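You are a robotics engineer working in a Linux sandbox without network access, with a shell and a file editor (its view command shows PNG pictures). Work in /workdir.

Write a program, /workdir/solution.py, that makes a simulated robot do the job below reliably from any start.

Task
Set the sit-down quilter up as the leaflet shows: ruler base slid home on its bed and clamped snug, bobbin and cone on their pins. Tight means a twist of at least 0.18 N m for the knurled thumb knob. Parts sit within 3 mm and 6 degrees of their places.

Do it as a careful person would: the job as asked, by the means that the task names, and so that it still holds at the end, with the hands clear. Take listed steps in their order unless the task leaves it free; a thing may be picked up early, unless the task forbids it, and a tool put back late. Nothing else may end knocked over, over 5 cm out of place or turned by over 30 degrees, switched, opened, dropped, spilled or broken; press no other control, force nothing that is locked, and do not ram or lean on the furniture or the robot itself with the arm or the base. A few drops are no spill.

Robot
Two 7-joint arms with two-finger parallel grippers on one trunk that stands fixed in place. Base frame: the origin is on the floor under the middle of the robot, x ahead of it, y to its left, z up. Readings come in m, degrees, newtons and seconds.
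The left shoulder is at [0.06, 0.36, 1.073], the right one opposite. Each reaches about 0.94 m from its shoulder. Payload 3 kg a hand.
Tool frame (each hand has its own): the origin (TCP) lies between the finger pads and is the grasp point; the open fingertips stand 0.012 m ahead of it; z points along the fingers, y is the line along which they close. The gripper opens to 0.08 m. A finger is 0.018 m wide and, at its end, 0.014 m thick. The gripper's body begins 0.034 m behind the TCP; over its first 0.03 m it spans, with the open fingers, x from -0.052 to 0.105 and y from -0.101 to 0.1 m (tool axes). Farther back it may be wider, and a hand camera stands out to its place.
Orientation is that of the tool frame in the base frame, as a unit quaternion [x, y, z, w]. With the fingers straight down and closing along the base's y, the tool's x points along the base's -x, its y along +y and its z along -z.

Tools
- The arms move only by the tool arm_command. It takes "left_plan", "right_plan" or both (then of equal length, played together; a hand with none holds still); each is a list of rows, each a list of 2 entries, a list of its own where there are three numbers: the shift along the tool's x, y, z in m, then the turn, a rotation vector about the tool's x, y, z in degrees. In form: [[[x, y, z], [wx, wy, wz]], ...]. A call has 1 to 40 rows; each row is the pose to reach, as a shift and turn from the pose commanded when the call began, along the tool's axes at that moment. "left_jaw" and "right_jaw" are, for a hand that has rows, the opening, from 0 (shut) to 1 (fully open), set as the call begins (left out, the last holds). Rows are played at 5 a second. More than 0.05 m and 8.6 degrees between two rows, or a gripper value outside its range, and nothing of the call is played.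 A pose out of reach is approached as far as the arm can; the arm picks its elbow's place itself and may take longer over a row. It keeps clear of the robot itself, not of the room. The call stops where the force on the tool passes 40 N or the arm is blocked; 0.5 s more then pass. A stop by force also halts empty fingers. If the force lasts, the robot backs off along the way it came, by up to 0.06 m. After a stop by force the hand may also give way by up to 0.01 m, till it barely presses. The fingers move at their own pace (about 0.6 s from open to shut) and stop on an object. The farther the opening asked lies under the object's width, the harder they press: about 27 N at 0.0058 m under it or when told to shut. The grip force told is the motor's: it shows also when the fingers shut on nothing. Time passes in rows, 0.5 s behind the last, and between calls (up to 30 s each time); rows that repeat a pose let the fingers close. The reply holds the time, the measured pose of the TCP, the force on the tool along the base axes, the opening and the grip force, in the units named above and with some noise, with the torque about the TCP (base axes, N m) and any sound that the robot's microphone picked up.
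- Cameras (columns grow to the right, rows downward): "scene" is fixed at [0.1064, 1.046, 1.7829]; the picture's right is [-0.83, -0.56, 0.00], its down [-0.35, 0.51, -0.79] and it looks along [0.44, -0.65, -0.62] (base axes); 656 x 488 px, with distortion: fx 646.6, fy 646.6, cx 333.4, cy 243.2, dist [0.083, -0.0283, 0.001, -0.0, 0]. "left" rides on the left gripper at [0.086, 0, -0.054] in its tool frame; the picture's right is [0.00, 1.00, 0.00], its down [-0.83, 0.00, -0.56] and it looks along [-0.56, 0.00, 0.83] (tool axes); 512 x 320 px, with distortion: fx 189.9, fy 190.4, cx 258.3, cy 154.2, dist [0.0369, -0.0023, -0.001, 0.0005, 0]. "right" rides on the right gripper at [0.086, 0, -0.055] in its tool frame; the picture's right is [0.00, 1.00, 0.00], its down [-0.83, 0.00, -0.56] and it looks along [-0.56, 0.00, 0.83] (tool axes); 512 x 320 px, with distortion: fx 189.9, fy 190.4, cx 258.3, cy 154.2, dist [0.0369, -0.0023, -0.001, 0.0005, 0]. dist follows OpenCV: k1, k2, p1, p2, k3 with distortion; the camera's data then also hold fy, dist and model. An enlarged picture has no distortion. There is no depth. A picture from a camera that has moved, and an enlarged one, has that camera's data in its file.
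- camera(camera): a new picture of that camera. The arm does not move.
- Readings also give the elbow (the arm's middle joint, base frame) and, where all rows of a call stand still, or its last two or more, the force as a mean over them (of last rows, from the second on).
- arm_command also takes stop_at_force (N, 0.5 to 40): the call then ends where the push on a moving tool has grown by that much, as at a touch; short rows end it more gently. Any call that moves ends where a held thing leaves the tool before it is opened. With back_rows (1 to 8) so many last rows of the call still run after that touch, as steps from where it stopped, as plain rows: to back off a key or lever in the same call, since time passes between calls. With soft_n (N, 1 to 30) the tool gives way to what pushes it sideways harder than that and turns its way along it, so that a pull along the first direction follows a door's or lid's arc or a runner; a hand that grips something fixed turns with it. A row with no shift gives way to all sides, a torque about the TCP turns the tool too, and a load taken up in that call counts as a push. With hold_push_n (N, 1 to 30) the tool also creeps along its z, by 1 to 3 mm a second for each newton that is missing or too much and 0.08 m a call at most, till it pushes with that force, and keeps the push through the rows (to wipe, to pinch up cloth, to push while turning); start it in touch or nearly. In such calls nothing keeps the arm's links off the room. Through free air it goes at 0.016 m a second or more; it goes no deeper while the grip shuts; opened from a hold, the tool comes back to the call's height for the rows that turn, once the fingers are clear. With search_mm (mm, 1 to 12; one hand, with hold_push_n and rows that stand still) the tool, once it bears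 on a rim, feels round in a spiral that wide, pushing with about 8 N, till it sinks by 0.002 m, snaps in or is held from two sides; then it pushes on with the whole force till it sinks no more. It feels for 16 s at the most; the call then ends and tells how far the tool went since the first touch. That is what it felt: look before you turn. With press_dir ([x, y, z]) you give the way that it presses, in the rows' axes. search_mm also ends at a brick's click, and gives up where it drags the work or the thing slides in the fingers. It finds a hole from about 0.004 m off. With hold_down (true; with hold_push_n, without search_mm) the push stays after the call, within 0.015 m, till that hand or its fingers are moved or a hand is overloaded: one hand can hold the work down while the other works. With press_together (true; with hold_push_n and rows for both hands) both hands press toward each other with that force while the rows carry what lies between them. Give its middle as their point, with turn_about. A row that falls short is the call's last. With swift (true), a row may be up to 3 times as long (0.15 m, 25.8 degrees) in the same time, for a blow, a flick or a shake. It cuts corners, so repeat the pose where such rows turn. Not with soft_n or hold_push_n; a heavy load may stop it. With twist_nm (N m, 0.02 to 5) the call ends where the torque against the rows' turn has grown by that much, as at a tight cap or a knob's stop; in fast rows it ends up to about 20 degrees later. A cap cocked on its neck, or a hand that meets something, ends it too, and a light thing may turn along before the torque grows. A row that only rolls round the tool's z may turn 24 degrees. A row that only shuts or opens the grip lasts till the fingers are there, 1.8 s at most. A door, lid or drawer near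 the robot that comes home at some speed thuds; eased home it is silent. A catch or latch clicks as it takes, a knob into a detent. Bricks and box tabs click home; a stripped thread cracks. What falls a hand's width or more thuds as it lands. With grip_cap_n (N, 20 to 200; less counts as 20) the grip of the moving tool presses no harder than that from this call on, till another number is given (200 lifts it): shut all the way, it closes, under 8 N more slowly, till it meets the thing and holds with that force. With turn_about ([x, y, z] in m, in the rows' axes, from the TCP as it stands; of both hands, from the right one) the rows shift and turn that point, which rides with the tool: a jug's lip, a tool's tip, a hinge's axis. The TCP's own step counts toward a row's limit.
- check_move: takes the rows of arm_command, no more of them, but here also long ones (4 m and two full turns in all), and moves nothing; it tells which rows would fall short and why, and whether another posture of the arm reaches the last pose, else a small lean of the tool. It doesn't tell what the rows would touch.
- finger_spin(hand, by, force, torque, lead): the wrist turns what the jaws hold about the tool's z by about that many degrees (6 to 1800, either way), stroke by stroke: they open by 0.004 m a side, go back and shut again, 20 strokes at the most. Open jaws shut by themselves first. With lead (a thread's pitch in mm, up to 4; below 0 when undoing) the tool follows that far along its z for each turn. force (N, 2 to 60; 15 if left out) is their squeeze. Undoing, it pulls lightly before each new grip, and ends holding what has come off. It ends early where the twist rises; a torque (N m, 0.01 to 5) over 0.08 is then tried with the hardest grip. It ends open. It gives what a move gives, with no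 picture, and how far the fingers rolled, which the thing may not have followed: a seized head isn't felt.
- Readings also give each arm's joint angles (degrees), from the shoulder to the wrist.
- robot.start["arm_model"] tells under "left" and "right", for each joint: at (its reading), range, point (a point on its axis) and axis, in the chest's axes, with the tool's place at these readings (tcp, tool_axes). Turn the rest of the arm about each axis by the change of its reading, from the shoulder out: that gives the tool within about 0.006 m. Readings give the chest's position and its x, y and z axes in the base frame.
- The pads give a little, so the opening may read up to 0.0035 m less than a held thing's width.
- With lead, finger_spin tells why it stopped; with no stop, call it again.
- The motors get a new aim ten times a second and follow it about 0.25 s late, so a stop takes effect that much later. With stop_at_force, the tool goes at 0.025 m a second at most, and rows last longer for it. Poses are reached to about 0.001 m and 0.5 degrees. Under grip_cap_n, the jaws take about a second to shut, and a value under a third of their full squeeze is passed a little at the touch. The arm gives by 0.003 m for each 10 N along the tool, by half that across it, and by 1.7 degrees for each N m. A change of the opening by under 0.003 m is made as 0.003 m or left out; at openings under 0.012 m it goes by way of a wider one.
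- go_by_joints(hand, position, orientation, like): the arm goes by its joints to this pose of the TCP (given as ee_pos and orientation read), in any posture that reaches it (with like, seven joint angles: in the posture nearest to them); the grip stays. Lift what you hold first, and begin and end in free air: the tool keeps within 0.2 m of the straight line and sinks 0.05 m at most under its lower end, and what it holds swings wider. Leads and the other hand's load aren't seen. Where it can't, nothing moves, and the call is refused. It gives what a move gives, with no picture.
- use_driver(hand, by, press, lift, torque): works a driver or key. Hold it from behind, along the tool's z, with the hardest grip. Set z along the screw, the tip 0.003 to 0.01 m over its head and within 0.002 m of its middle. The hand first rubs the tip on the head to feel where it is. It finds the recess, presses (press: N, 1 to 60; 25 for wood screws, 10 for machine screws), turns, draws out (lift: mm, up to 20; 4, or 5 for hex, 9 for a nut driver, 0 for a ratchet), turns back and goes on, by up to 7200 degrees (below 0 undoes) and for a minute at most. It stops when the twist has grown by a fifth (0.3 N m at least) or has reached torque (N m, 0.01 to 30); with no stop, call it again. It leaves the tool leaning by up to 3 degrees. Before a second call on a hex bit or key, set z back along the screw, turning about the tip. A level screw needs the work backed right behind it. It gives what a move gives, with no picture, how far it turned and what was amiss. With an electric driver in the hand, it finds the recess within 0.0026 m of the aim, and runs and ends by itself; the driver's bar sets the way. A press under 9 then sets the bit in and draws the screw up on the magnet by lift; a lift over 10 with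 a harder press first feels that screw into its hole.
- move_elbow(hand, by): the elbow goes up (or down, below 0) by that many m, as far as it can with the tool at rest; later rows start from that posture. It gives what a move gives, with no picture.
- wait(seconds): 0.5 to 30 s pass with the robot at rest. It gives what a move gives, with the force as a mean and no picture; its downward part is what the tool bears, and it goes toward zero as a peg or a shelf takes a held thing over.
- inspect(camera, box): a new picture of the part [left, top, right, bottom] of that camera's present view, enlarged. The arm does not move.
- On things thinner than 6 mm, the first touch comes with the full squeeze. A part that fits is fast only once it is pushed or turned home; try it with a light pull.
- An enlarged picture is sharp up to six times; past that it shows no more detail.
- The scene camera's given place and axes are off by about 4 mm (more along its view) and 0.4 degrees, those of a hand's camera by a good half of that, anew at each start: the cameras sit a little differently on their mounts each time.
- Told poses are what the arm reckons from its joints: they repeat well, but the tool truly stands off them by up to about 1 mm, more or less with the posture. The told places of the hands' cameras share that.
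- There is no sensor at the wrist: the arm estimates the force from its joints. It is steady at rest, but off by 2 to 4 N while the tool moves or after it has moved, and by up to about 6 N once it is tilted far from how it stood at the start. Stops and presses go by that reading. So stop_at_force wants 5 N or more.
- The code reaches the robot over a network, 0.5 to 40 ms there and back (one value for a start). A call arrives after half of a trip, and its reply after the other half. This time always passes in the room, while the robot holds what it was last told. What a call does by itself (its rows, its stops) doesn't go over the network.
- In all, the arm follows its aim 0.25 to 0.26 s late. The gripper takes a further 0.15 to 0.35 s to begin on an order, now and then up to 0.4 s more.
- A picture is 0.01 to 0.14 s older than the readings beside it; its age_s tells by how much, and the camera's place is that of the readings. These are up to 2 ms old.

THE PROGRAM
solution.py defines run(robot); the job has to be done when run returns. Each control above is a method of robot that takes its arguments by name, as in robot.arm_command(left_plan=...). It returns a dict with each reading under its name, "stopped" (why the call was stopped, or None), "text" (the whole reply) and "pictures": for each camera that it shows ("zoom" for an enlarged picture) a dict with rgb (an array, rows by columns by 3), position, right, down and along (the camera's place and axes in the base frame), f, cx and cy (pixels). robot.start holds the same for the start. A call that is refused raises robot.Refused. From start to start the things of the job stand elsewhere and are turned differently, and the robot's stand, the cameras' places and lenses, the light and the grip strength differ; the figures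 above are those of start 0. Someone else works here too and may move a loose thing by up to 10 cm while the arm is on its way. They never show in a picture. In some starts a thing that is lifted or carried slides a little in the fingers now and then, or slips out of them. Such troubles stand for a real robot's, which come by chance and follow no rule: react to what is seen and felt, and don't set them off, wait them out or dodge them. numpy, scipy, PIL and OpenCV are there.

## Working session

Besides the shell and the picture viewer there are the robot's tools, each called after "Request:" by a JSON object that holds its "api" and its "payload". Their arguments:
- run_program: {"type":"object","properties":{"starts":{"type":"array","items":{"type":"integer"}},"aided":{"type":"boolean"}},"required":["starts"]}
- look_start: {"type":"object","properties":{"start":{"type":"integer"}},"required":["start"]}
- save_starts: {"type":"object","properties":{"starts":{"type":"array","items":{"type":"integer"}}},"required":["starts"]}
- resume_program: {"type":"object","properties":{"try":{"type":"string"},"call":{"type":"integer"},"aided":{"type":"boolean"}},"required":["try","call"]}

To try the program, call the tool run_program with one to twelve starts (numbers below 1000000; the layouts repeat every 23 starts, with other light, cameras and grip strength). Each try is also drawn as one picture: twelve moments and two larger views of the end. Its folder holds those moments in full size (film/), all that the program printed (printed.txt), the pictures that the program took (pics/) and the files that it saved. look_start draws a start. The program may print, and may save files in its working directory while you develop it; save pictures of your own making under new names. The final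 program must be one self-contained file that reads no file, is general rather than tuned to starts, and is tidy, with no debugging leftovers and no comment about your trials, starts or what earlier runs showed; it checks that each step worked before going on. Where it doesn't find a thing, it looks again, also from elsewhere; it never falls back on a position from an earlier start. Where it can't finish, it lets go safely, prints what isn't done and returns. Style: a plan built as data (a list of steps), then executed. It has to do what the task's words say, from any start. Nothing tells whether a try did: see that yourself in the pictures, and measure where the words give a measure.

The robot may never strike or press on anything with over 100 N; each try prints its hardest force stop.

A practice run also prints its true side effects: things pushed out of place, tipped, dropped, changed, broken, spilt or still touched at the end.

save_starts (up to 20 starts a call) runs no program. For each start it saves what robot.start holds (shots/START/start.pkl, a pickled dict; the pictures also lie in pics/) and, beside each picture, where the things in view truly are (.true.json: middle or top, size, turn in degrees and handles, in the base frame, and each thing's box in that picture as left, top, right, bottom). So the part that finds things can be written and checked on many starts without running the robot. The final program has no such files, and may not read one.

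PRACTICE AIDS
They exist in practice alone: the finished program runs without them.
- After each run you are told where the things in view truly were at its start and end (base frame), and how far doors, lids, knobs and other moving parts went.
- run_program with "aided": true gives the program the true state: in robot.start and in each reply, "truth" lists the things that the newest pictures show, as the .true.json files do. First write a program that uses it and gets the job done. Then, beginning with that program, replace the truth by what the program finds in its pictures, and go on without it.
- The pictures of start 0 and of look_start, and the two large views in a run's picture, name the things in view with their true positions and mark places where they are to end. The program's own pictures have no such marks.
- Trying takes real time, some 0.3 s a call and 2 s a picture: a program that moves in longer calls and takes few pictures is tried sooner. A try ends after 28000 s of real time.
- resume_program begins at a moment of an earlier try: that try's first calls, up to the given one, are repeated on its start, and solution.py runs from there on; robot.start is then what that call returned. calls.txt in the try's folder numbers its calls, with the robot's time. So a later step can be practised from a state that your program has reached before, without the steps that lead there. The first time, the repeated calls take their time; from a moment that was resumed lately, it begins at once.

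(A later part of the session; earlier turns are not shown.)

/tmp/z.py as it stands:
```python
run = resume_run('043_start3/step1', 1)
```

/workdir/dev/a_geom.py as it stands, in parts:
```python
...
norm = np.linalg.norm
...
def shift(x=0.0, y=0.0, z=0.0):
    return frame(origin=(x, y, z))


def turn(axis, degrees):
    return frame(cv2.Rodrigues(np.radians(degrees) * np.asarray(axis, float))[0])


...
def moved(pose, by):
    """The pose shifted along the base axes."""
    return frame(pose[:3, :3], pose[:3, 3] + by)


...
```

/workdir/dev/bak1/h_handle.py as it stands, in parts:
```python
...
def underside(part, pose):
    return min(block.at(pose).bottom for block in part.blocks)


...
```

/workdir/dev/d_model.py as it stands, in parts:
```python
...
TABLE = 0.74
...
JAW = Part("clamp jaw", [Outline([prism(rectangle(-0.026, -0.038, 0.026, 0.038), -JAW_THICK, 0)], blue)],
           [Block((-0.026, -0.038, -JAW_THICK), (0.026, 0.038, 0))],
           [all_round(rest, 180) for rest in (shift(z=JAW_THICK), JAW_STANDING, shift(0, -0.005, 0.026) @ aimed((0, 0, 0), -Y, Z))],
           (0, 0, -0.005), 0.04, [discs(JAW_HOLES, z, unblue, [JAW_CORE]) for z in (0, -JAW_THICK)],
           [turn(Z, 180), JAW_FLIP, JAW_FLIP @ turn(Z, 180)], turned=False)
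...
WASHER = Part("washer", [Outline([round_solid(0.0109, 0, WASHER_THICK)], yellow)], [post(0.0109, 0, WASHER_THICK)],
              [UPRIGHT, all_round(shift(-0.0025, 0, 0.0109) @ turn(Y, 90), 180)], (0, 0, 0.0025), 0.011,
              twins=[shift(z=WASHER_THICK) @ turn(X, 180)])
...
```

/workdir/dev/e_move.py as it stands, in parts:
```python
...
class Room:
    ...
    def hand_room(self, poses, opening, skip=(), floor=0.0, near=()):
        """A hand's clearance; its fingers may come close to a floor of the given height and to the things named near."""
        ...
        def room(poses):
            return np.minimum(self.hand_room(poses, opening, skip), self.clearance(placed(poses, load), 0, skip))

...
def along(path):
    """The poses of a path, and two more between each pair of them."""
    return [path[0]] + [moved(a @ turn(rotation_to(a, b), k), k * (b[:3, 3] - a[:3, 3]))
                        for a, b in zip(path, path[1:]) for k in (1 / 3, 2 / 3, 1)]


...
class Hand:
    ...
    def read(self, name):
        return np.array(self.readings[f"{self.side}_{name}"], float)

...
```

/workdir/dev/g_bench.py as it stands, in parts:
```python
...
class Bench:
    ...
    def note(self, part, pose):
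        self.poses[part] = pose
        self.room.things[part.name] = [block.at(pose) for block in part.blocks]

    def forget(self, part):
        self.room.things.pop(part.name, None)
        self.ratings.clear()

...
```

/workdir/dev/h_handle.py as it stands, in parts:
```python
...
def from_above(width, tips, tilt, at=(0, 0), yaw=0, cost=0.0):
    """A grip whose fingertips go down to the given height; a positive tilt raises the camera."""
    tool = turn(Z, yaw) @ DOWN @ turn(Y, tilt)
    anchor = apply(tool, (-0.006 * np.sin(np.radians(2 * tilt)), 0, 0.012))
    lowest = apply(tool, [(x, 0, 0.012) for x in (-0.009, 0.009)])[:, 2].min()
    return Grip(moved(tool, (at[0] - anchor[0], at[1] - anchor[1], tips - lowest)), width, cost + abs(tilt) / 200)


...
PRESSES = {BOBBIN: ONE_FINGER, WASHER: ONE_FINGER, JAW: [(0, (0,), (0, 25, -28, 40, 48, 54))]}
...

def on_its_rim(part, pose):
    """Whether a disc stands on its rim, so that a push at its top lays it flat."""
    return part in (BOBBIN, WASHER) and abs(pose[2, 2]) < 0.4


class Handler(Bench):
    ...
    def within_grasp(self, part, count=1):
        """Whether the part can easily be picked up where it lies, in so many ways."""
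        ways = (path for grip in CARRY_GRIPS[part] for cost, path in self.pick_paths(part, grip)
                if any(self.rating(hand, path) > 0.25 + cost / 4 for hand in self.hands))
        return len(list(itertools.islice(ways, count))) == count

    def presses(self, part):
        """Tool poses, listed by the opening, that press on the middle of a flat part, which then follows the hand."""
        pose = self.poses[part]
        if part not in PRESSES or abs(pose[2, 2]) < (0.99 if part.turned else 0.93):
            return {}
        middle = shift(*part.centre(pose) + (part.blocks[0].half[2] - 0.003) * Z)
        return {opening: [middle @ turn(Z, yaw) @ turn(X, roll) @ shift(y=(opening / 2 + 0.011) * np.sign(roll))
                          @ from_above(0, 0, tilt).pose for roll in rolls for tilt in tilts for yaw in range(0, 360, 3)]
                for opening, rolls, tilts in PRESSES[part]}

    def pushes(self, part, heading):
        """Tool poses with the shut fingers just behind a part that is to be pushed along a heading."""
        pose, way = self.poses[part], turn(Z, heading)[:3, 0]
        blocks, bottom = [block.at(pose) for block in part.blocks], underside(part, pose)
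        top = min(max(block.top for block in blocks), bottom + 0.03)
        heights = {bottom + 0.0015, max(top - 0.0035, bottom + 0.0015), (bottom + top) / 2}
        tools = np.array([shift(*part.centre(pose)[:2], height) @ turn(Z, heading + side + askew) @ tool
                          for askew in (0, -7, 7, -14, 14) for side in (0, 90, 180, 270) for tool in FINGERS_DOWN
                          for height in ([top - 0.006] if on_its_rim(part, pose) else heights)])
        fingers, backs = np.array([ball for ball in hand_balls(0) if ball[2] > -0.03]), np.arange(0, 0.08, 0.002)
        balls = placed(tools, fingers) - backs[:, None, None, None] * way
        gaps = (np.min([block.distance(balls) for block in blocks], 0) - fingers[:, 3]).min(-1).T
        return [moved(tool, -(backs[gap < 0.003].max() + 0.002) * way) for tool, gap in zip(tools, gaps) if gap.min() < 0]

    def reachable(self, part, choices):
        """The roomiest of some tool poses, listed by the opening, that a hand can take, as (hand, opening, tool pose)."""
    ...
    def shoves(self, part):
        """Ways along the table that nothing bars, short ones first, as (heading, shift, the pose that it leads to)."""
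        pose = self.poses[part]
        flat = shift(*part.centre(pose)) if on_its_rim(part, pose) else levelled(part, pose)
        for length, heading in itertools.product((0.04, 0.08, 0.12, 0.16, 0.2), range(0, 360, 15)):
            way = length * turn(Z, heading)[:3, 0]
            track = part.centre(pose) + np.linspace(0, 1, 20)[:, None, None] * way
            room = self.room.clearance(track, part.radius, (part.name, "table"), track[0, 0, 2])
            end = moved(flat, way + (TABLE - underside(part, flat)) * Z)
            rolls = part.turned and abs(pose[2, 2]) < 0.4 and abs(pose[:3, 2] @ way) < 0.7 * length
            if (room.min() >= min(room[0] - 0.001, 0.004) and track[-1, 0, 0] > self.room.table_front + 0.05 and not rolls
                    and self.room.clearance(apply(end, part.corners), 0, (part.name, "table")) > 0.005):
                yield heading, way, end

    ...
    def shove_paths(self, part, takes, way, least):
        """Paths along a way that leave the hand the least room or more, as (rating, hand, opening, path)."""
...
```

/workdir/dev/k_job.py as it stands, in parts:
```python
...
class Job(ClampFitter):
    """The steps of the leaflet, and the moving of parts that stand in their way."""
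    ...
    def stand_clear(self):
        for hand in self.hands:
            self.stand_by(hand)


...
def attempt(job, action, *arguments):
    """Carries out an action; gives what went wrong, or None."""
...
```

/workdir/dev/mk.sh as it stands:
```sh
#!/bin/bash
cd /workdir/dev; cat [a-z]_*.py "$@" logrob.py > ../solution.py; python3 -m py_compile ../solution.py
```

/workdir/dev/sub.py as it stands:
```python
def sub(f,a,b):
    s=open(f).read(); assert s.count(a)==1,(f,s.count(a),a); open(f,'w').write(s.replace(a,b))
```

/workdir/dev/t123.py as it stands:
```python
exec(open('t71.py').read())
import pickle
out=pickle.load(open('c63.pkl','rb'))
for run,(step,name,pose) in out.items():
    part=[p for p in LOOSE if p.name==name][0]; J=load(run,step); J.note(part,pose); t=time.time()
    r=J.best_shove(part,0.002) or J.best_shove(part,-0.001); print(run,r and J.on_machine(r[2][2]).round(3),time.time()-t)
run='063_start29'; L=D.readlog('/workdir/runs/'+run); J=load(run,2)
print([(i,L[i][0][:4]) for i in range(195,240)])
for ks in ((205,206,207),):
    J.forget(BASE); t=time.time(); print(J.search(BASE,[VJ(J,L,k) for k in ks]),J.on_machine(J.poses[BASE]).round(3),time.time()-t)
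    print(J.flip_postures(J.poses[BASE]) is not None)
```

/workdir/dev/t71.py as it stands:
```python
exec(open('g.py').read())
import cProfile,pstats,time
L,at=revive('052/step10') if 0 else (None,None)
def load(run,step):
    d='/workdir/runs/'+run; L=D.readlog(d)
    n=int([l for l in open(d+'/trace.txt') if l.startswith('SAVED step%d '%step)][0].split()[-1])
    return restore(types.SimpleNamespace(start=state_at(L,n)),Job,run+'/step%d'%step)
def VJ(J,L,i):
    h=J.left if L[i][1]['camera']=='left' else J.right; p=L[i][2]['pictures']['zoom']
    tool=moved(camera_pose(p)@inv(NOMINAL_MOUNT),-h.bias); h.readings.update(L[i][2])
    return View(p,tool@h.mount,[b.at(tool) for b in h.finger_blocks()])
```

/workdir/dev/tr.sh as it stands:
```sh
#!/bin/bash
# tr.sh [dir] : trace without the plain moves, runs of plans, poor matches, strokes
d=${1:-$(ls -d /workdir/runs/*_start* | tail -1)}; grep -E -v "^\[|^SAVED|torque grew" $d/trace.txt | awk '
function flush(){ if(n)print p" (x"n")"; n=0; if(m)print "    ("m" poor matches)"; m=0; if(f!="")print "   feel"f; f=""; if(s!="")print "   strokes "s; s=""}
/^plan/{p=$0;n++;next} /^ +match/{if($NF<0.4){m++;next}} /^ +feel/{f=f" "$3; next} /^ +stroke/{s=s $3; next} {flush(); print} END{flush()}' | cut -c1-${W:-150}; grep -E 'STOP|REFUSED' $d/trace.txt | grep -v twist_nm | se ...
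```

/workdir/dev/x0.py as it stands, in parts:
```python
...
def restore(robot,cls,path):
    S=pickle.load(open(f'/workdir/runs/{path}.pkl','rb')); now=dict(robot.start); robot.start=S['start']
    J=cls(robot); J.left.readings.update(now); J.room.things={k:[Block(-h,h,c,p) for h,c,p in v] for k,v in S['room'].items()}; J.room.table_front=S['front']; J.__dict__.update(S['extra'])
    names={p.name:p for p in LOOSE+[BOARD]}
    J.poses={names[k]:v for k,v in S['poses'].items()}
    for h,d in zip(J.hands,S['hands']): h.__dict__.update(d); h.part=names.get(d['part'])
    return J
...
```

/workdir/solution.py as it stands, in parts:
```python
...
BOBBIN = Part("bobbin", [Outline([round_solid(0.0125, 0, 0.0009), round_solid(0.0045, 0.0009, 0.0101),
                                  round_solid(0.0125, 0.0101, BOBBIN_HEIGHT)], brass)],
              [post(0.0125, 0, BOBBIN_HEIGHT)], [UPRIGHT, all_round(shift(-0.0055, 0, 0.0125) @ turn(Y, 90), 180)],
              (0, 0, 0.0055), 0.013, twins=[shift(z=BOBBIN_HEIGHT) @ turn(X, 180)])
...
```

```bash
cd /workdir/dev; cat rs.sh; ls y*.py z*.py; cat y0.py; cat logrob.py; cat z7.py
```

```text
#!/bin/bash
# rs.sh NNN_startX step [extra files] : build a program that resumes from that step
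cd /workdir/dev; echo "run = resume_run('$1/step$2', $2)" > /tmp/z.py; ./mk.sh x0.py y0.py "${@:3}" /tmp/z.py; grep "SAVED step$2" ../runs/$1/trace.txt; head -1 ../runs/$1/calls.txt
y0.py
z1.py
z2.py
z3.py
z5.py
z6.py
z7.py
z8.py
z9.py
def resume_run(path, first):
    def run(robot):
        job = restore(robot, Job, path)
        Job0 = globals()['Job']; globals()['Job'] = lambda robot: job
        for n in ('take_stock','recover','stand_clear'): setattr(globals()['Job'], n, getattr(Job0, n))
        del PLAN[:first]
        global save
        s0 = save; save = lambda J, name: s0(J, f"step{int(name[4:]) + first}")
        run0(robot)
    return run
run0 = run


# ---- development harness
import pickle as _pk
BUDGET=globals().get("BUDGET",1400)
class _Log:
    def __init__(s,robot):
        s._r=robot; s.start=robot.start; s.Refused=robot.Refused; s._f=open('log.pkl','wb'); _pk.dump(('start',{},robot.start),s._f); s._f.flush(); s.n=0
    def __getattr__(s,name):
        fn=getattr(s._r,name)
        def call(**k):
            s.n+=1
            if s.n>BUDGET: raise RuntimeError('call budget spent')
            try: r=fn(**k)
            except s.Refused as e:
                print(f'[{s.n}] {name} REFUSED {e}'); raise
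            _pk.dump((name,k,dict(r)),s._f); s._f.flush()
            if name not in('inspect','camera','check_move'):
                for h in ('left','right'):
                    if h+'_plan' in k or k.get('hand')==h or (name=='wait' and h=='left'):
                        o={a:(round(b,3) if isinstance(b,float) else b) for a,b in k.items() if not a.endswith('_plan') and a not in('position','orientation','like','hand','press_dir')}
                        print(f"[{s.n}] {name[:3]} {h[0]}{len(k.get(h+'_plan',[]))} t{r['t']:.0f} {r[h+'_ee_pos']} F{r.get(h+'_mean force',r[h+'_force'])} M{r[h+'_wrist_torque']} g{r[h+'_finger_gap']}/{r[h+'_grasp_force']} q{[round(x) for x in r[h+'_joint angles']]} {o or ''} {'STOP '+str(r['stopped']) if r['stopped'] else ''}".replace(', ',','))
                extra=[l for l in r['text'].split('\n') if not l.startswith(('t:','left_','right_','chest')) and 'joints allow a turn' not in l and 'stops so far' not in l]
                if extra: print('      ',extra)
            return r
        return call
_run=run
def run(robot):
    np.set_printoptions(precision=4,suppress=True,linewidth=160)
    import contextlib,traceback,time
    t0=time.process_time()
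    with open('trace.txt','w',buffering=1) as f, contextlib.redirect_stdout(f):
        try: _run(_Log(robot))
        except Exception: traceback.print_exc(file=f)
    print('cpu %.0f'%(time.process_time()-t0), open('trace.txt').read().strip().split('\n')[-1][:200])
# forced drops (practice only)
_call=Hand.call; _grasp=Handler.grasp; DROPS=collections.Counter(); _rng=[]
def _g(s,hand,part,grip):
    ok=_grasp(s,hand,part,grip); hand.drop_at=None
    if not _rng: _rng.append(np.random.default_rng(int(abs(hand.robot.start['left_ee_pos'][0])*1e4)+SEED))
    if ok and _rng[0].random()<PDROP and DROPS[part.name]<1+(part is BASE) and sum(DROPS.values())<5: hand.drop_at=hand.readings['t']+_rng[0].uniform(1,14)
    return ok
def _c(s,control,**k):
    r=_call(s,control,**k)
    if getattr(s,'drop_at',None) and s.holding and control in('go_by_joints','arm_command') and r['t']>s.drop_at and not r['stopped']:
        s.drop_at=None; DROPS[s.part.name]+=1; rows=[[[0,0,0],[0,0,0]]]*5
        print('FORCED DROP',s.part.name,np.round(s.part.centre(s.load),3),'over',round(underside(s.part,s.load)-TABLE,3))
        _call(s,'arm_command',**{s.side+'_plan':rows,s.side+'_jaw':min(1,(s.width+0.012)/0.08)})
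        r=dict(_call(s,'arm_command',**{s.side+'_plan':rows*2,s.side+'_jaw':0.0}),stopped='forced drop')
    return r
Hand.call=_c; Handler.grasp=_g
SEED,PDROP=2,0.4
BUDGET=1500
```

```bash
cd /workdir/dev; cat > z10.py <<'E'
def run(robot):
    path,first,part,p=('063_start27/step4',4,JAW,(0.66,-0.05,0.75)) if robot.start['t']<600 else ('063_start42/step5',5,WASHER,(0.66,-0.02,0.74))
    job=restore(robot,Job,path); job.forget(part); job.poses[part]=shift(*p)
    for _ in range(3):
        if not attempt(job,Job.mount,part): break
        attempt(job,Job.recover)
    job.stand_clear()
E
./mk.sh x0.py z10.py; sed -n '333,335p' ../runs/063_start27/calls.txt | cut -c1-150; sed -n '464,466p' ../runs/063_start42/calls.txt | cut -c1-150; head -2 ../runs/063_start27/calls.txt | cut -c1-200
```

```text
333 516.7 s arm_command
334 518.2 s go_by_joints
335 519.8 s go_by_joints
464 672.8 s arm_command
465 674.2 s go_by_joints
466 675.7 s go_by_joints
1 1.9 s arm_command
2 1.9 s inspect
```

Request:
{"api": "resume_program", "payload": {"try": "063_start27", "call": 333, "aided": true}}

```text
start 27: the program ran to its end; ended at 708 s after 141 calls; force stops 0; side effects: none; picture: runs/064_start27/film.png
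truly, at the start (base frame, m): slotted ruler base middle [0.697, 0.375, 0.783], turned 75.0 degrees; clamp jaw middle [0.685, 0.118, 0.761], turned -96.0 degrees; thrust washer middle [0.678, 0.051, 0.758], turned -96.0 degrees; brass bobbin middle [0.734, 0.205, 0.745], turned -132.0 degrees; quilting thread cone middle [0.584, -0.389, 0.79], turned 124.0 degrees; knurled thumb knob middle [0.673, -0.001, 0.772], turned -96.0 degrees
truly, at the end (base frame, m): slotted ruler base middle [0.793, 0.049, 0.842], turned -90.0 degrees; clamp jaw middle [0.733, 0.018, 0.836], turned -90.0 degrees; thrust washer middle [0.607, 0.093, 0.758], turned -97.0 degrees; brass bobbin middle [0.546, 0.01, 0.745], turned -105.0 degrees; quilting thread cone middle [0.584, -0.389, 0.79], turned 124.0 degrees; knurled thumb knob middle [0.555, 0.114, 0.754], turned -32.0 degrees; black plug middle [0.608, -0.558, 0.747], turned 90.0 degrees; black plug middle [0.608, -0.642, 0.747], turned 90.0 degrees
cpu 21 [141] arm r3 t708 [0.4497,-0.5199,1.14] F[1.8,-0.55,-0.32] M[-0.1,0.34,0.06] g0.0796/0.0 q[27,-34,-41,133,-22,75,-3] {'right_jaw': 1.0}
```

Request:
{"api": "resume_program", "payload": {"try": "063_start42", "call": 464, "aided": true}}

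```text
start 42: the program ran to its end; ended at 853 s after 131 calls; force stops 0; side effects: none; picture: runs/065_start42/film.png
truly, at the start (base frame, m): slotted ruler base middle [0.81, 0.427, 0.783], turned 107.0 degrees; clamp jaw middle [0.671, 0.212, 0.761], turned -85.0 degrees; thrust washer middle [0.678, 0.146, 0.758], turned -85.0 degrees; brass bobbin middle [0.65, -0.3, 0.745], turned 107.0 degrees; quilting thread cone middle [0.843, -0.32, 0.79], turned -107.0 degrees; knurled thumb knob middle [0.683, 0.094, 0.772], turned -85.0 degrees
truly, at the end (base frame, m): slotted ruler base middle [0.843, 0.099, 0.842], turned -90.0 degrees; clamp jaw middle [0.784, 0.071, 0.836], turned -90.0 degrees; thrust washer middle [0.76, 0.069, 0.811], turned 90.0 degrees; brass bobbin middle [0.65, -0.3, 0.745], turned 107.0 degrees; quilting thread cone middle [0.843, -0.32, 0.79], turned -107.0 degrees; knurled thumb knob middle [0.613, -0.002, 0.754], turned -91.0 degrees; black plug middle [0.658, -0.508, 0.747], turned 90.0 degrees; black plug middle [0.658, -0.592, 0.747], turned 90.0 degrees
cpu 28 [131] arm l3 t853 [0.45,0.52,1.1394] F[0.12,1.45,0.27] M[-0.51,0.2,0.09] g0.08/0.0 q[27,-34,-41,133,-22,75,-3] {'left_jaw': 1.0}
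```

```bash
cd /workdir/dev; W=120 ./tr.sh ../runs/064_start27 | head -50 | cut -c1-130
```

```text
    match clamp jaw [ 0.66  -0.05   0.745] 0.74 0.57
    (2 poor matches)
    match clamp jaw [ 0.687 -0.027  0.751] 0.74 0.57
    match clamp jaw [ 0.687 -0.027  0.751] 0.748 0.61
    (16 poor matches)
  examined clamp jaw 0.79 [ 0.677 -0.036  0.752] 9 0.0
drag clamp jaw [('left', 0, 0.48)] [-0.1   0.06  0.  ] 0.002
  close clamp jaw 0.86 0.87 [-0.0009 -0.0011 -0.0008]
  close clamp jaw 0.96 0.75 [ 0.0003  0.0004 -0.001 ]
       ["stopped in row 26 (left hand): the force on the tool changed by as much as was asked; the commanded pose now li
    match clamp jaw [0.581 0.017 0.755] 0.74 0.49
    (2 poor matches)
    match clamp jaw [0.611 0.01  0.751] 0.74 0.5
    (14 poor matches)
  examined clamp jaw 0.87 [0.603 0.002 0.752] 10 0.0
plan clamp jaw right 2.15 4 [[0.16, 0.46, -0.88], [0.94, -0.0, -0.34]] (x2)
  sight 2 0.94 [-3.3  0.3 -0.3] [ 0.   -0.    0.02]
  close clamp jaw 0.91 0.99 [ 0.0009  0.0022 -0.0011]
  close clamp jaw 0.95 0.99 [ 0.0001  0.0002 -0.0002]
  hold clamp jaw 0.82 [-0.  -0.1 -0.1] [ 0.   0.1 -0.1] 0.89 [-0.1 -0.2 -0. ] [ 0.3  0.2 -0.3]
  hold clamp jaw 0.36 [ 0. -0. -0.] [ 0. -0. -0.] 0.95 [ 0.7 -0.1  1.3] [ 0.1 -2.4 -0.2]
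   feel -0.8 1.0 -0.5 0.3 -0.2 -0.6 1.1 -1.8 -0.1 -3.1 -0.5 0.5 1.1 -1.1 -0.4 -0.5 -0.8 0.5 0.7
  confirm clamp jaw 0.94 0.91 [ 0.3 -2.5 -0.3] [-0.9 -0.1 -5.4]
[41] arm l27 t574 [0.5763,0.0126,0.7716] F[0.9,-1.2,1.7]  in row 26 (left hand): the force on the tool changed by as much as was a
```

View /workdir/runs/064_start27/film.png

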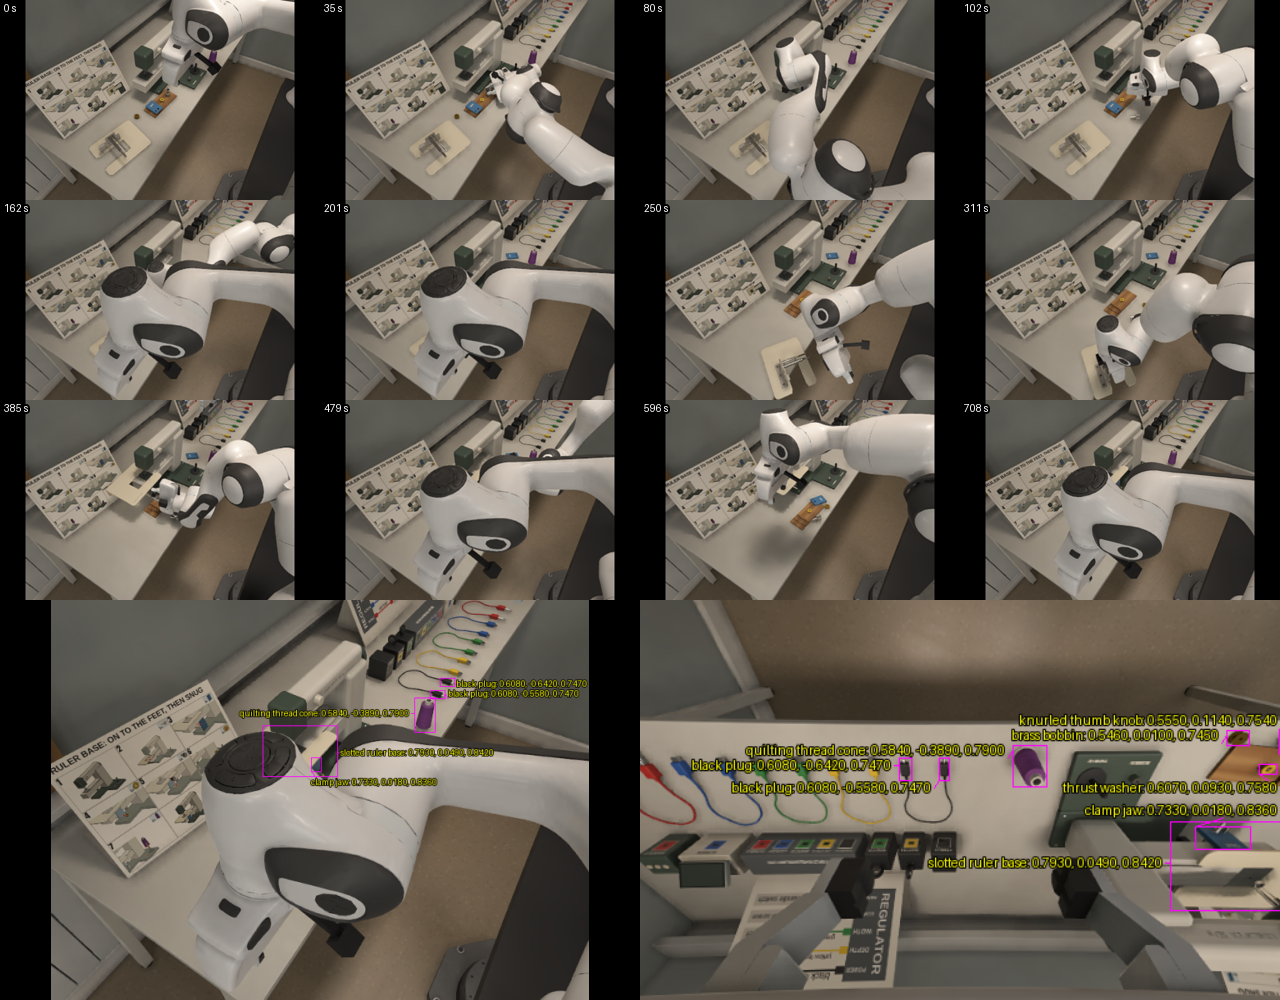

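```bash
cd /workdir/dev; cat > e1.py <<'E'
from sub import *
sub('h_handle.py','''(part.name, "table"), track[0, 0, 2])''','''(part.name, "table"), underside(part, pose) + 0.002)''')
E
python3 e1.py; python3 - <<'E'
s=open('t123.py').read(); open('t123.py','w').write(s[:s.index("run='063_start29'")])
E
python3 t123.py; cat t76.py | head -40
```

```text
063_start27 None 0.8289597034454346
drag washer [('left', 0, 0.55)] [0.04 0.   0.  ] 0.002
063_start42 [[-0.883 -0.002  0.469 -0.178]
 [-0.002  1.     0.001 -0.192]
 [-0.469 -0.    -0.883  0.031]
 [ 0.     0.     0.     1.   ]] 0.45057106018066406
"""random drop scenarios, offline: t76.py PART N SEED [under]"""
import sys; args=sys.argv[1:]; src=open('sim.py').read(); exec(src[:src.index("if __name__")])
part=globals()[args[0]]; N=int(args[1]); rng=np.random.default_rng(int(args[2])); under=len(args)>3
ORDER=[JAW,WASHER,KNOB,BOBBIN,CONE]
def scenario(key):
    R,J=make(key); M=J.machine
    J.note(CONE,M@shift(-0.14,-0.49)); J.note(BOBBIN,M@shift(-0.06,-0.5)); J.note(KNOB,M@shift(-0.2,-0.16)@KNOB_LYING)
    B=J.on_bed(HOME); J.note(BASE,B)
    for p,d in zip(ORDER[:ORDER.index(part)],(JAW_DEPTH,THREAD_END+WASHER_THICK,THREAD_END,None)):
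        J.note(p,J.on_stud(p,B,d) if d else M@shift(*BOBBIN_SEAT))
    J.forget(part)
    while True:
        if under: x,y=rng.uniform(-0.11,-0.03),rng.uniform(-0.16,0.0)
        else: x,y=rng.uniform(-0.25,-0.06),(rng.uniform(-0.55,-0.15) if part is CONE else rng.uniform(-0.5,0.1))
        spot=apply(M,(x,y,0)); h=max(J.room.supports(spot,NAMES,-0.002),default=TABLE); k=rng.integers(len(part.stances)); st=part.stances[k]
        P=shift(*spot[:2],h)@st[rng.integers(len(st))]
        if part.twins and rng.random()<.5: P=P@part.twins[rng.integers(len(part.twins))]
        if J.room.clearance(apply(P,part.corners),0,(),h+0.001)>0.001: break
    J.note(part,P); return R,J,'%s M(%.2f,%.2f) at (%d,%d,%d) stance %d yaw %d'%(key,*M[:2,3],x*1000,y*1000,(h-TABLE)*1000,k,np.degrees(np.arctan2(P[1,2],P[0,2])))
for i in range(N):
    R,J,txt=scenario(str(rng.choice([0,1,2,5,8,9,10]))); t=time.time(); out=io.StringIO(); res='ok'; R.step=0
    with contextlib.redirect_stdout(out):
        try: J.mount(part)
        except Trouble as e: res=f'FAIL {e}'
        except Exception: res=traceback.format_exc()
    print(part.name,txt,res,'%ds'%(time.time()-t),'drags',out.getvalue().count('drag '),' '.join(R.picks),R.worst[:2] or '',flush=True)
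```

```bash
cd /workdir/dev; cat > t126.py <<'E'
exec(open('t71.py').read())
import pickle
out=pickle.load(open('c63.pkl','rb'))
step,name,pose=out['063_start27']; J=load('063_start27',step); J.note(JAW,pose); part=JAW
sh=list(J.shoves(part)); print([(h,round(float(norm(w)),2)) for h,w,_ in sh])
takes=J.reachable(part,J.presses(part)); print([(h.side,t[:3,2].round(2)) for h,o,t in takes])
for h,w,e in sh:
    J.note(part,e); ok=J.within_grasp(part,6); J.note(part,pose)
    print(h,ok,len(list(J.shove_paths(part,takes,w,-0.001))),[round(float(J.room.hand_room(along(along([t,moved(t,w)])),0,(part.name,),TABLE).min()),3) for _,_,t in takes])
E
python3 t126.py
```

```text
[(195, 0.08)]
[('left', array([ 0.54,  0.6 , -0.59])), ('right', array([ 0.54,  0.6 , -0.59])), ('left', array([ 0.57,  0.57, -0.59])), ('right', array([ 0.57,  0.57, -0.59])), ('left', array([ 0.6 ,  0.54, -0.59])), ('right', array([ 0.6 ,  0.54, -0.59])), ('left', array([ 0.51,  0.63, -0.59])), ('right', array([ 0.51,  0.63, -0.59])), ('left', array([ 0.63,  0.51, -0.59])), ('right', array([ 0.63,  0.51, -0.59])), ('left', array([ 0.65,  0.48, -0.59])), ('right', array([ 0.65,  0.48, -0.59]))]
195 True 0 [-0.011, -0.011, -0.011, -0.011, -0.011, -0.011, -0.01, -0.01, -0.011, -0.011, -0.011, -0.011]
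```

```bash
cd /workdir/dev; cat > e1.py <<'E'
from sub import *
sub('h_handle.py','''        return {opening: [middle @ turn(Z, yaw) @ turn(X, roll) @ shift(y=(opening / 2 + 0.011) * np.sign(roll))
                          @ from_above(0, 0, tilt).pose for roll in rolls for tilt in tilts for yaw in range(0, 360, 3)]
''','''        yaws = range(0, 360, 3 if part.turned else 20)
        return {opening: [middle @ turn(Z, yaw) @ turn(X, roll) @ shift(y=(opening / 2 + 0.011) * np.sign(roll))
                          @ from_above(0, 0, tilt).pose for roll in rolls for tilt in tilts for yaw in yaws]
''')
E
python3 e1.py; python3 t126.py; python3 t123.py; (timeout 100 python3 t76.py WASHER 6 1 & timeout 100 python3 t76.py JAW 6 3; wait) | cut -c1-170
```

```text
[(195, 0.08)]
[('left', array([ 0.62,  0.52, -0.59])), ('right', array([ 0.62,  0.52, -0.59])), ('left', array([ 0.44,  0.16, -0.88])), ('right', array([ 0.44,  0.16, -0.88])), ('left', array([ 0.81, -0.  , -0.59])), ('right', array([ 0.81, -0.  , -0.59])), ('left', array([ 0.47,  0.  , -0.88])), ('right', array([ 0.47,  0.  , -0.88])), ('left', array([ 0.76, -0.28, -0.59])), ('right', array([ 0.76, -0.28, -0.59])), ('left', array([ 0.4 ,  0.7 , -0.59])), ('right', array([ 0.4 ,  0.7 , -0.59]))]
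195 True 24 [-0.011, -0.011, 0.008, 0.008, 0.009, 0.009, 0.009, 0.009, 0.008, 0.008, -0.004, -0.004]
drag clamp jaw [('left', 0, 0.77)] [-0.08 -0.02  0.  ] 0.002
063_start27 [[ 0.588  0.005  0.809 -0.113]
 [ 0.003 -1.     0.004 -0.146]
 [ 0.809  0.    -0.588  0.029]
 [ 0.     0.     0.     1.   ]] 0.5003910064697266
drag washer [('left', 0, 0.55)] [0.04 0.   0.  ] 0.002
063_start42 [[-0.883 -0.002  0.469 -0.178]
 [-0.002  1.     0.001 -0.192]
 [-0.469 -0.    -0.883  0.031]
 [ 0.     0.     0.     1.   ]] 0.45935773849487305
washer 5 M(0.78,0.31) at (-69,-413,0) stance 1 yaw -40 FAIL no hand can bring the washer to its place 3s drags 0  
washer 10 M(0.78,0.16) at (-169,-3,0) stance 0 yaw 0 ok 1s drags 0 sherL 
clamp jaw 9 M(0.78,0.01) at (-205,-19,8) stance 0 yaw 150 ok 7s drags 0  jawL  jawL 
washer 2 M(0.78,0.11) at (-244,-47,0) stance 1 yaw -90 ok 13s drags 0 sherL sherL 
washer 5 M(0.78,0.31) at (-196,-208,0) stance 0 yaw 0 ok 2s drags 0 sherL 
washer 10 M(0.78,0.16) at (-112,-175,0) stance 1 yaw -140 ok 33s drags 2 sherR sherL 
clamp jaw 2 M(0.78,0.11) at (-109,73,0) stance 2 yaw -40 FAIL no hand can bring the clamp jaw to its place 47s drags 0  
clamp jaw 8 M(0.88,0.06) at (-244,-75,0) stance 2 yaw 180 FAIL no hand can bring the clamp jaw to its place 1s drags 0  
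washer 2 M(0.78,0.11) at (-151,-430,0) stance 1 yaw 70 FAIL no hand can bring the washer to its place 7s drags 9  
clamp jaw 8 M(0.88,0.06) at (-73,-375,18) stance 1 yaw -170 ok 36s drags 1  jawL 
clamp jaw 5 M(0.78,0.31) at (-112,-368,18) stance 2 yaw -30 FAIL no hand can bring the clamp jaw to its place 2s drags 0  
```

```bash
cd /workdir/dev; cat > e1.py <<'E'
from sub import *
sub('h_handle.py','''def on_its_rim(part, pose):
    """Whether a disc stands on its rim, so that a push at its top lays it flat."""
    return part in (BOBBIN, WASHER) and abs(pose[2, 2]) < 0.4
''','''def on_edge(part, pose):
    """Whether a flat part stands on its edge, so that a push high on its face lays it down."""
    return part in PRESSES and abs(pose[2, 2]) < 0.4
''')
sub('h_handle.py','[top - 0.006] if on_its_rim(part, pose)','[top - 0.006] if on_edge(part, pose)')
sub('h_handle.py','if on_its_rim(part, pose) else levelled','if on_edge(part, pose) else levelled')
sub('h_handle.py','''            rolls = part.turned and abs(pose[2, 2]) < 0.4 and abs(pose[:3, 2] @ way) < 0.7 * length
            if (room.min() >= min(room[0] - 0.001, 0.004) and track[-1, 0, 0] > self.room.table_front + 0.05 and not rolls
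''','''            sideways = abs(pose[2, 2]) < 0.4 and abs(pose[:3, 2] @ way) < 0.7 * length
            if (room.min() >= min(room[0] - 0.001, 0.004) and track[-1, 0, 0] > self.room.table_front + 0.05 and not sideways
''')
E
python3 e1.py; python3 t123.py | grep drag; mkdir -p bak8; cp [a-k]_*.py bak8/; ./mk.sh x0.py; grep -c FORCED ../solution.py; free -m | head -2
```

```text
drag clamp jaw [('left', 0, 0.77)] [-0.08 -0.02  0.  ] 0.002
drag washer [('left', 0, 0.55)] [0.04 0.   0.  ] 0.002
0
               total        used        free      shared  buff/cache   available
Mem:            3987         428        3273          13         529        3559
```

Request:
{"api": "run_program", "payload": {"starts": [100,101,102,103,104,105,106,107,108,109]}}

```text
start 100: the program ran to its end; ended at 1333 s after 714 calls; force stops 0; side effects: none; picture: runs/066_start100/film.png
truly, at the start (base frame, m): slotted ruler base middle [0.84, 0.322, 0.783], turned 98.0 degrees; clamp jaw middle [0.736, 0.057, 0.761], turned -113.0 degrees; thrust washer middle [0.71, -0.005, 0.758], turned -113.0 degrees; brass bobbin middle [0.787, -0.15, 0.745], turned -37.0 degrees; quilting thread cone middle [0.787, -0.46, 0.79], turned -38.0 degrees; knurled thumb knob middle [0.689, -0.053, 0.772], turned -113.0 degrees
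truly, at the end (base frame, m): slotted ruler base middle [0.892, 0.0, 0.842], turned -90.0 degrees; clamp jaw middle [0.834, -0.029, 0.836], turned -90.0 degrees; thrust washer middle [0.827, -0.03, 0.811], turned -90.0 degrees; brass bobbin middle [0.725, -0.21, 0.779], turned -65.0 degrees; quilting thread cone middle [0.73, -0.296, 0.812], turned -38.0 degrees; knurled thumb knob middle [0.8, -0.03, 0.812], turned -90.0 degrees
cpu 288 The quilter is set up.

start 101: the program ran to its end; ended at 1212 s after 657 calls; force stops 0; side effects: none; picture: runs/066_start101/film.png
truly, at the start (base frame, m): slotted ruler base middle [0.671, 0.244, 0.783], turned 89.0 degrees; clamp jaw middle [0.592, 0.061, 0.761], turned -90.0 degrees; thrust washer middle [0.592, -0.006, 0.758], turned -90.0 degrees; brass bobbin middle [0.683, -0.105, 0.745], turned 2.0 degrees; quilting thread cone middle [0.618, -0.141, 0.79], turned 21.0 degrees; knurled thumb knob middle [0.592, -0.058, 0.772], turned -90.0 degrees
truly, at the end (base frame, m): slotted ruler base middle [0.792, -0.049, 0.842], turned -90.0 degrees; clamp jaw middle [0.734, -0.079, 0.836], turned -90.0 degrees; thrust washer middle [0.726, -0.08, 0.811], turned 90.0 degrees; brass bobbin middle [0.625, -0.26, 0.779], turned -6.0 degrees; quilting thread cone middle [0.63, -0.345, 0.812], turned 22.0 degrees; knurled thumb knob middle [0.7, -0.08, 0.812], turned -90.0 degrees; black plug middle [0.608, -0.658, 0.747], turned 90.0 degrees
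cpu 58 The quilter is set up.

start 102: the program ran to its end; ended at 468 s after 318 calls; force stops 5, the hardest at 55 N; side effects: none; picture: runs/066_start102/film.png
truly, at the start (base frame, m): slotted ruler base middle [0.675, 0.417, 0.783], turned 116.0 degrees; clamp jaw middle [0.668, 0.215, 0.761], turned -88.0 degrees; thrust washer middle [0.67, 0.148, 0.758], turned -88.0 degrees; quilting thread cone middle [0.688, -0.04, 0.79], turned 42.0 degrees; knurled thumb knob middle [0.672, 0.096, 0.772], turned -88.0 degrees
truly, at the end (base frame, m): slotted ruler base middle [0.794, 0.17, 0.843], turned -90.0 degrees; clamp jaw middle [0.563, 0.119, 0.745], turned -91.0 degrees; thrust washer middle [0.67, 0.148, 0.758], turned -88.0 degrees; brass bobbin middle [0.861, -0.29, 0.745], turned -133.0 degrees; quilting thread cone middle [0.678, -0.332, 0.79], turned 36.0 degrees; knurled thumb knob middle [0.566, 0.019, 0.754], turned -58.0 degrees; black plug middle [0.608, -0.508, 0.747], turned 90.0 degrees; black plug middle [0.608, -0.592, 0.747], turned 90.0 degrees; yellow plug middle [0.606, -0.658, 0.747], turned 90.0 degrees
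cpu 53 Stopped: the left hand did not get through (stopped in row 5 (left hand): the force on the tool passed its limit at 54 N (the readings are from after the stop); the commanded pose is now the measured

start 103: the program ran to its end; ended at 540 s after 295 calls; force stops 0; side effects: none; picture: runs/066_start103/film.png
truly, at the start (base frame, m): slotted ruler base middle [0.767, 0.369, 0.783], turned 110.0 degrees; clamp jaw middle [0.662, 0.089, 0.761], turned -88.0 degrees; thrust washer middle [0.665, 0.022, 0.758], turned -88.0 degrees; brass bobbin middle [0.879, 0.148, 0.745], turned -59.0 degrees; quilting thread cone middle [0.74, -0.37, 0.79], turned -1.0 degrees; knurled thumb knob middle [0.667, -0.03, 0.772], turned -88.0 degrees
truly, at the end (base frame, m): slotted ruler base middle [0.793, 0.048, 0.842], turned -90.0 degrees; clamp jaw middle [0.589, -0.349, 0.745], turned 82.0 degrees; thrust washer middle [0.665, 0.022, 0.758], turned -88.0 degrees; brass bobbin middle [0.559, 0.111, 0.745], turned -15.0 degrees; quilting thread cone middle [0.74, -0.37, 0.79], turned -1.0 degrees; knurled thumb knob middle [0.565, 0.011, 0.754], turned -125.0 degrees; black plug middle [0.608, -0.558, 0.747], turned 90.0 degrees; black plug middle [0.608, -0.642, 0.747], turned 90.0 degrees
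cpu 209 Stopped: no hand can bring the clamp jaw to its place. Not done: put the clamp jaw on its rods; put the washer on the stud; put the knob on the stud; tighten the knob; set the clamp jaw straight; see

start 104: the program ran to its end; ended at 1125 s after 586 calls; force stops 1, the hardest at 40 N; side effects: none; picture: runs/066_start104/film.png
truly, at the start (base frame, m): slotted ruler base middle [0.771, 0.41, 0.783], turned 88.0 degrees; clamp jaw middle [0.752, 0.227, 0.761], turned -102.0 degrees; thrust washer middle [0.738, 0.161, 0.758], turned -102.0 degrees; brass bobbin middle [0.674, 0.02, 0.745], turned 105.0 degrees; quilting thread cone middle [0.693, -0.355, 0.79], turned -160.0 degrees; knurled thumb knob middle [0.728, 0.111, 0.772], turned -102.0 degrees
truly, at the end (base frame, m): slotted ruler base middle [0.842, 0.099, 0.842], turned -89.0 degrees; clamp jaw middle [0.784, 0.069, 0.836], turned -89.0 degrees; thrust washer middle [0.776, 0.068, 0.811], turned -89.0 degrees; brass bobbin middle [0.675, -0.11, 0.779], turned 112.0 degrees; quilting thread cone middle [0.681, -0.194, 0.812], turned -159.0 degrees; knurled thumb knob middle [0.749, 0.068, 0.812], turned 91.0 degrees; black plug middle [0.658, -0.508, 0.747], turned 90.0 degrees; black plug middle [0.658, -0.592, 0.747], turned 90.0 degrees
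cpu 98 The quilter is set up.

start 105: the program ran to its end; ended at 1271 s after 650 calls; force stops 0; side effects: none; picture: runs/066_start105/film.png
truly, at the start (base frame, m): slotted ruler base middle [0.787, 0.332, 0.783], turned 123.0 degrees; clamp jaw middle [0.737, 0.052, 0.761], turned -127.0 degrees; thrust washer middle [0.697, -0.002, 0.758], turned -127.0 degrees; brass bobbin middle [0.744, -0.146, 0.745], turned -66.0 degrees; quilting thread cone middle [0.776, -0.449, 0.79], turned -176.0 degrees; knurled thumb knob middle [0.666, -0.044, 0.772], turned -127.0 degrees
truly, at the end (base frame, m): slotted ruler base middle [0.842, 0.0, 0.842], turned -90.0 degrees; clamp jaw middle [0.784, -0.029, 0.836], turned -90.0 degrees; thrust washer middle [0.776, -0.03, 0.811], turned -90.0 degrees; brass bobbin middle [0.675, -0.21, 0.779], turned -97.0 degrees; quilting thread cone middle [0.68, -0.295, 0.812], turned -176.0 degrees; knurled thumb knob middle [0.75, -0.03, 0.812], turned -90.0 degrees
cpu 98 The quilter is set up.

start 106: the program ran to its end; ended at 1316 s after 671 calls; force stops 0; side effects: none; picture: runs/066_start106/film.png
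truly, at the start (base frame, m): slotted ruler base middle [0.703, 0.547, 0.783], turned 107.0 degrees; clamp jaw middle [0.645, 0.338, 0.761], turned -86.0 degrees; thrust washer middle [0.65, 0.271, 0.758], turned -86.0 degrees; brass bobbin middle [0.656, 0.127, 0.745], turned 20.0 degrees; quilting thread cone middle [0.817, -0.161, 0.79], turned -175.0 degrees; knurled thumb knob middle [0.654, 0.219, 0.772], turned -86.0 degrees
truly, at the end (base frame, m): slotted ruler base middle [0.792, 0.249, 0.842], turned -90.0 degrees; clamp jaw middle [0.734, 0.22, 0.836], turned -90.0 degrees; thrust washer middle [0.726, 0.219, 0.811], turned 90.0 degrees; brass bobbin middle [0.625, 0.04, 0.779], turned 21.0 degrees; quilting thread cone middle [0.63, -0.045, 0.812], turned -175.0 degrees; knurled thumb knob middle [0.7, 0.219, 0.812], turned -90.0 degrees; yellow plug middle [0.606, -0.508, 0.747], turned 90.0 degrees; black plug middle [0.608, -0.442, 0.747], turned 90.0 degrees
cpu 136 The quilter is set up.

start 107: the program ran to its end; ended at 1230 s after 660 calls; force stops 0; side effects: none; picture: runs/066_start107/film.png
truly, at the start (base frame, m): slotted ruler base middle [0.69, 0.287, 0.783], turned 78.0 degrees; clamp jaw middle [0.598, 0.015, 0.761], turned -89.0 degrees; thrust washer middle [0.599, -0.052, 0.758], turned -89.0 degrees; brass bobbin middle [0.672, -0.141, 0.745], turned 18.0 degrees; quilting thread cone middle [0.68, -0.484, 0.79], turned -60.0 degrees; knurled thumb knob middle [0.599, -0.104, 0.772], turned -89.0 degrees
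truly, at the end (base frame, m): slotted ruler base middle [0.792, -0.001, 0.842], turned -90.0 degrees; clamp jaw middle [0.734, -0.029, 0.836], turned -90.0 degrees; thrust washer middle [0.726, -0.032, 0.811], turned 90.0 degrees; brass bobbin middle [0.625, -0.21, 0.779], turned 23.0 degrees; quilting thread cone middle [0.631, -0.295, 0.812], turned -61.0 degrees; knurled thumb knob middle [0.7, -0.032, 0.812], turned -90.0 degrees; black plug middle [0.608, -0.608, 0.747], turned 90.0 degrees
cpu 131 The quilter is set up.

start 108: the program ran to its end; ended at 1281 s after 700 calls; force stops 0; side effects: none; picture: runs/066_start108/film.png
truly, at the start (base frame, m): slotted ruler base middle [0.764, 0.238, 0.783], turned 106.0 degrees; clamp jaw middle [0.685, -0.006, 0.761], turned -95.0 degrees; thrust washer middle [0.679, -0.073, 0.758], turned -95.0 degrees; brass bobbin middle [0.849, -0.004, 0.745], turned 127.0 degrees; quilting thread cone middle [0.583, -0.195, 0.79], turned -29.0 degrees; knurled thumb knob middle [0.674, -0.124, 0.772], turned -95.0 degrees
truly, at the end (base frame, m): slotted ruler base middle [0.792, -0.051, 0.842], turned -90.0 degrees; clamp jaw middle [0.734, -0.08, 0.836], turned -90.0 degrees; thrust washer middle [0.726, -0.081, 0.811], turned 90.0 degrees; brass bobbin middle [0.626, -0.26, 0.779], turned 144.0 degrees; quilting thread cone middle [0.631, -0.346, 0.812], turned -22.0 degrees; knurled thumb knob middle [0.699, -0.081, 0.812], turned -90.0 degrees; black plug middle [0.608, -0.658, 0.747], turned 90.0 degrees
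cpu 213 The quilter is set up.

start 109: the program ran to its end; ended at 2067 s after 893 calls; force stops 0; side effects: none; picture: runs/066_start109/film.png
truly, at the start (base frame, m): slotted ruler base middle [0.751, 0.271, 0.783], turned 91.0 degrees; clamp jaw middle [0.605, 0.046, 0.761], turned -87.0 degrees; thrust washer middle [0.608, -0.02, 0.758], turned -87.0 degrees; brass bobbin middle [0.691, -0.051, 0.745], turned 32.0 degrees; quilting thread cone middle [0.829, -0.489, 0.79], turned 141.0 degrees; knurled thumb knob middle [0.611, -0.072, 0.772], turned -87.0 degrees; small ribbed board middle [0.608, -0.009, 0.75], turned -87.0 degrees
truly, at the end (base frame, m): slotted ruler base middle [0.792, -0.05, 0.842], turned -90.0 degrees; clamp jaw middle [0.734, -0.079, 0.836], turned -90.0 degrees; thrust washer middle [0.726, -0.08, 0.811], turned 90.0 degrees; brass bobbin middle [0.625, -0.26, 0.779], turned 52.0 degrees; quilting thread cone middle [0.631, -0.345, 0.812], turned 140.0 degrees; knurled thumb knob middle [0.7, -0.08, 0.812], turned 90.0 degrees; black plug middle [0.608, -0.658, 0.747], turned 90.0 degrees
cpu 106 The quilter is set up.
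```

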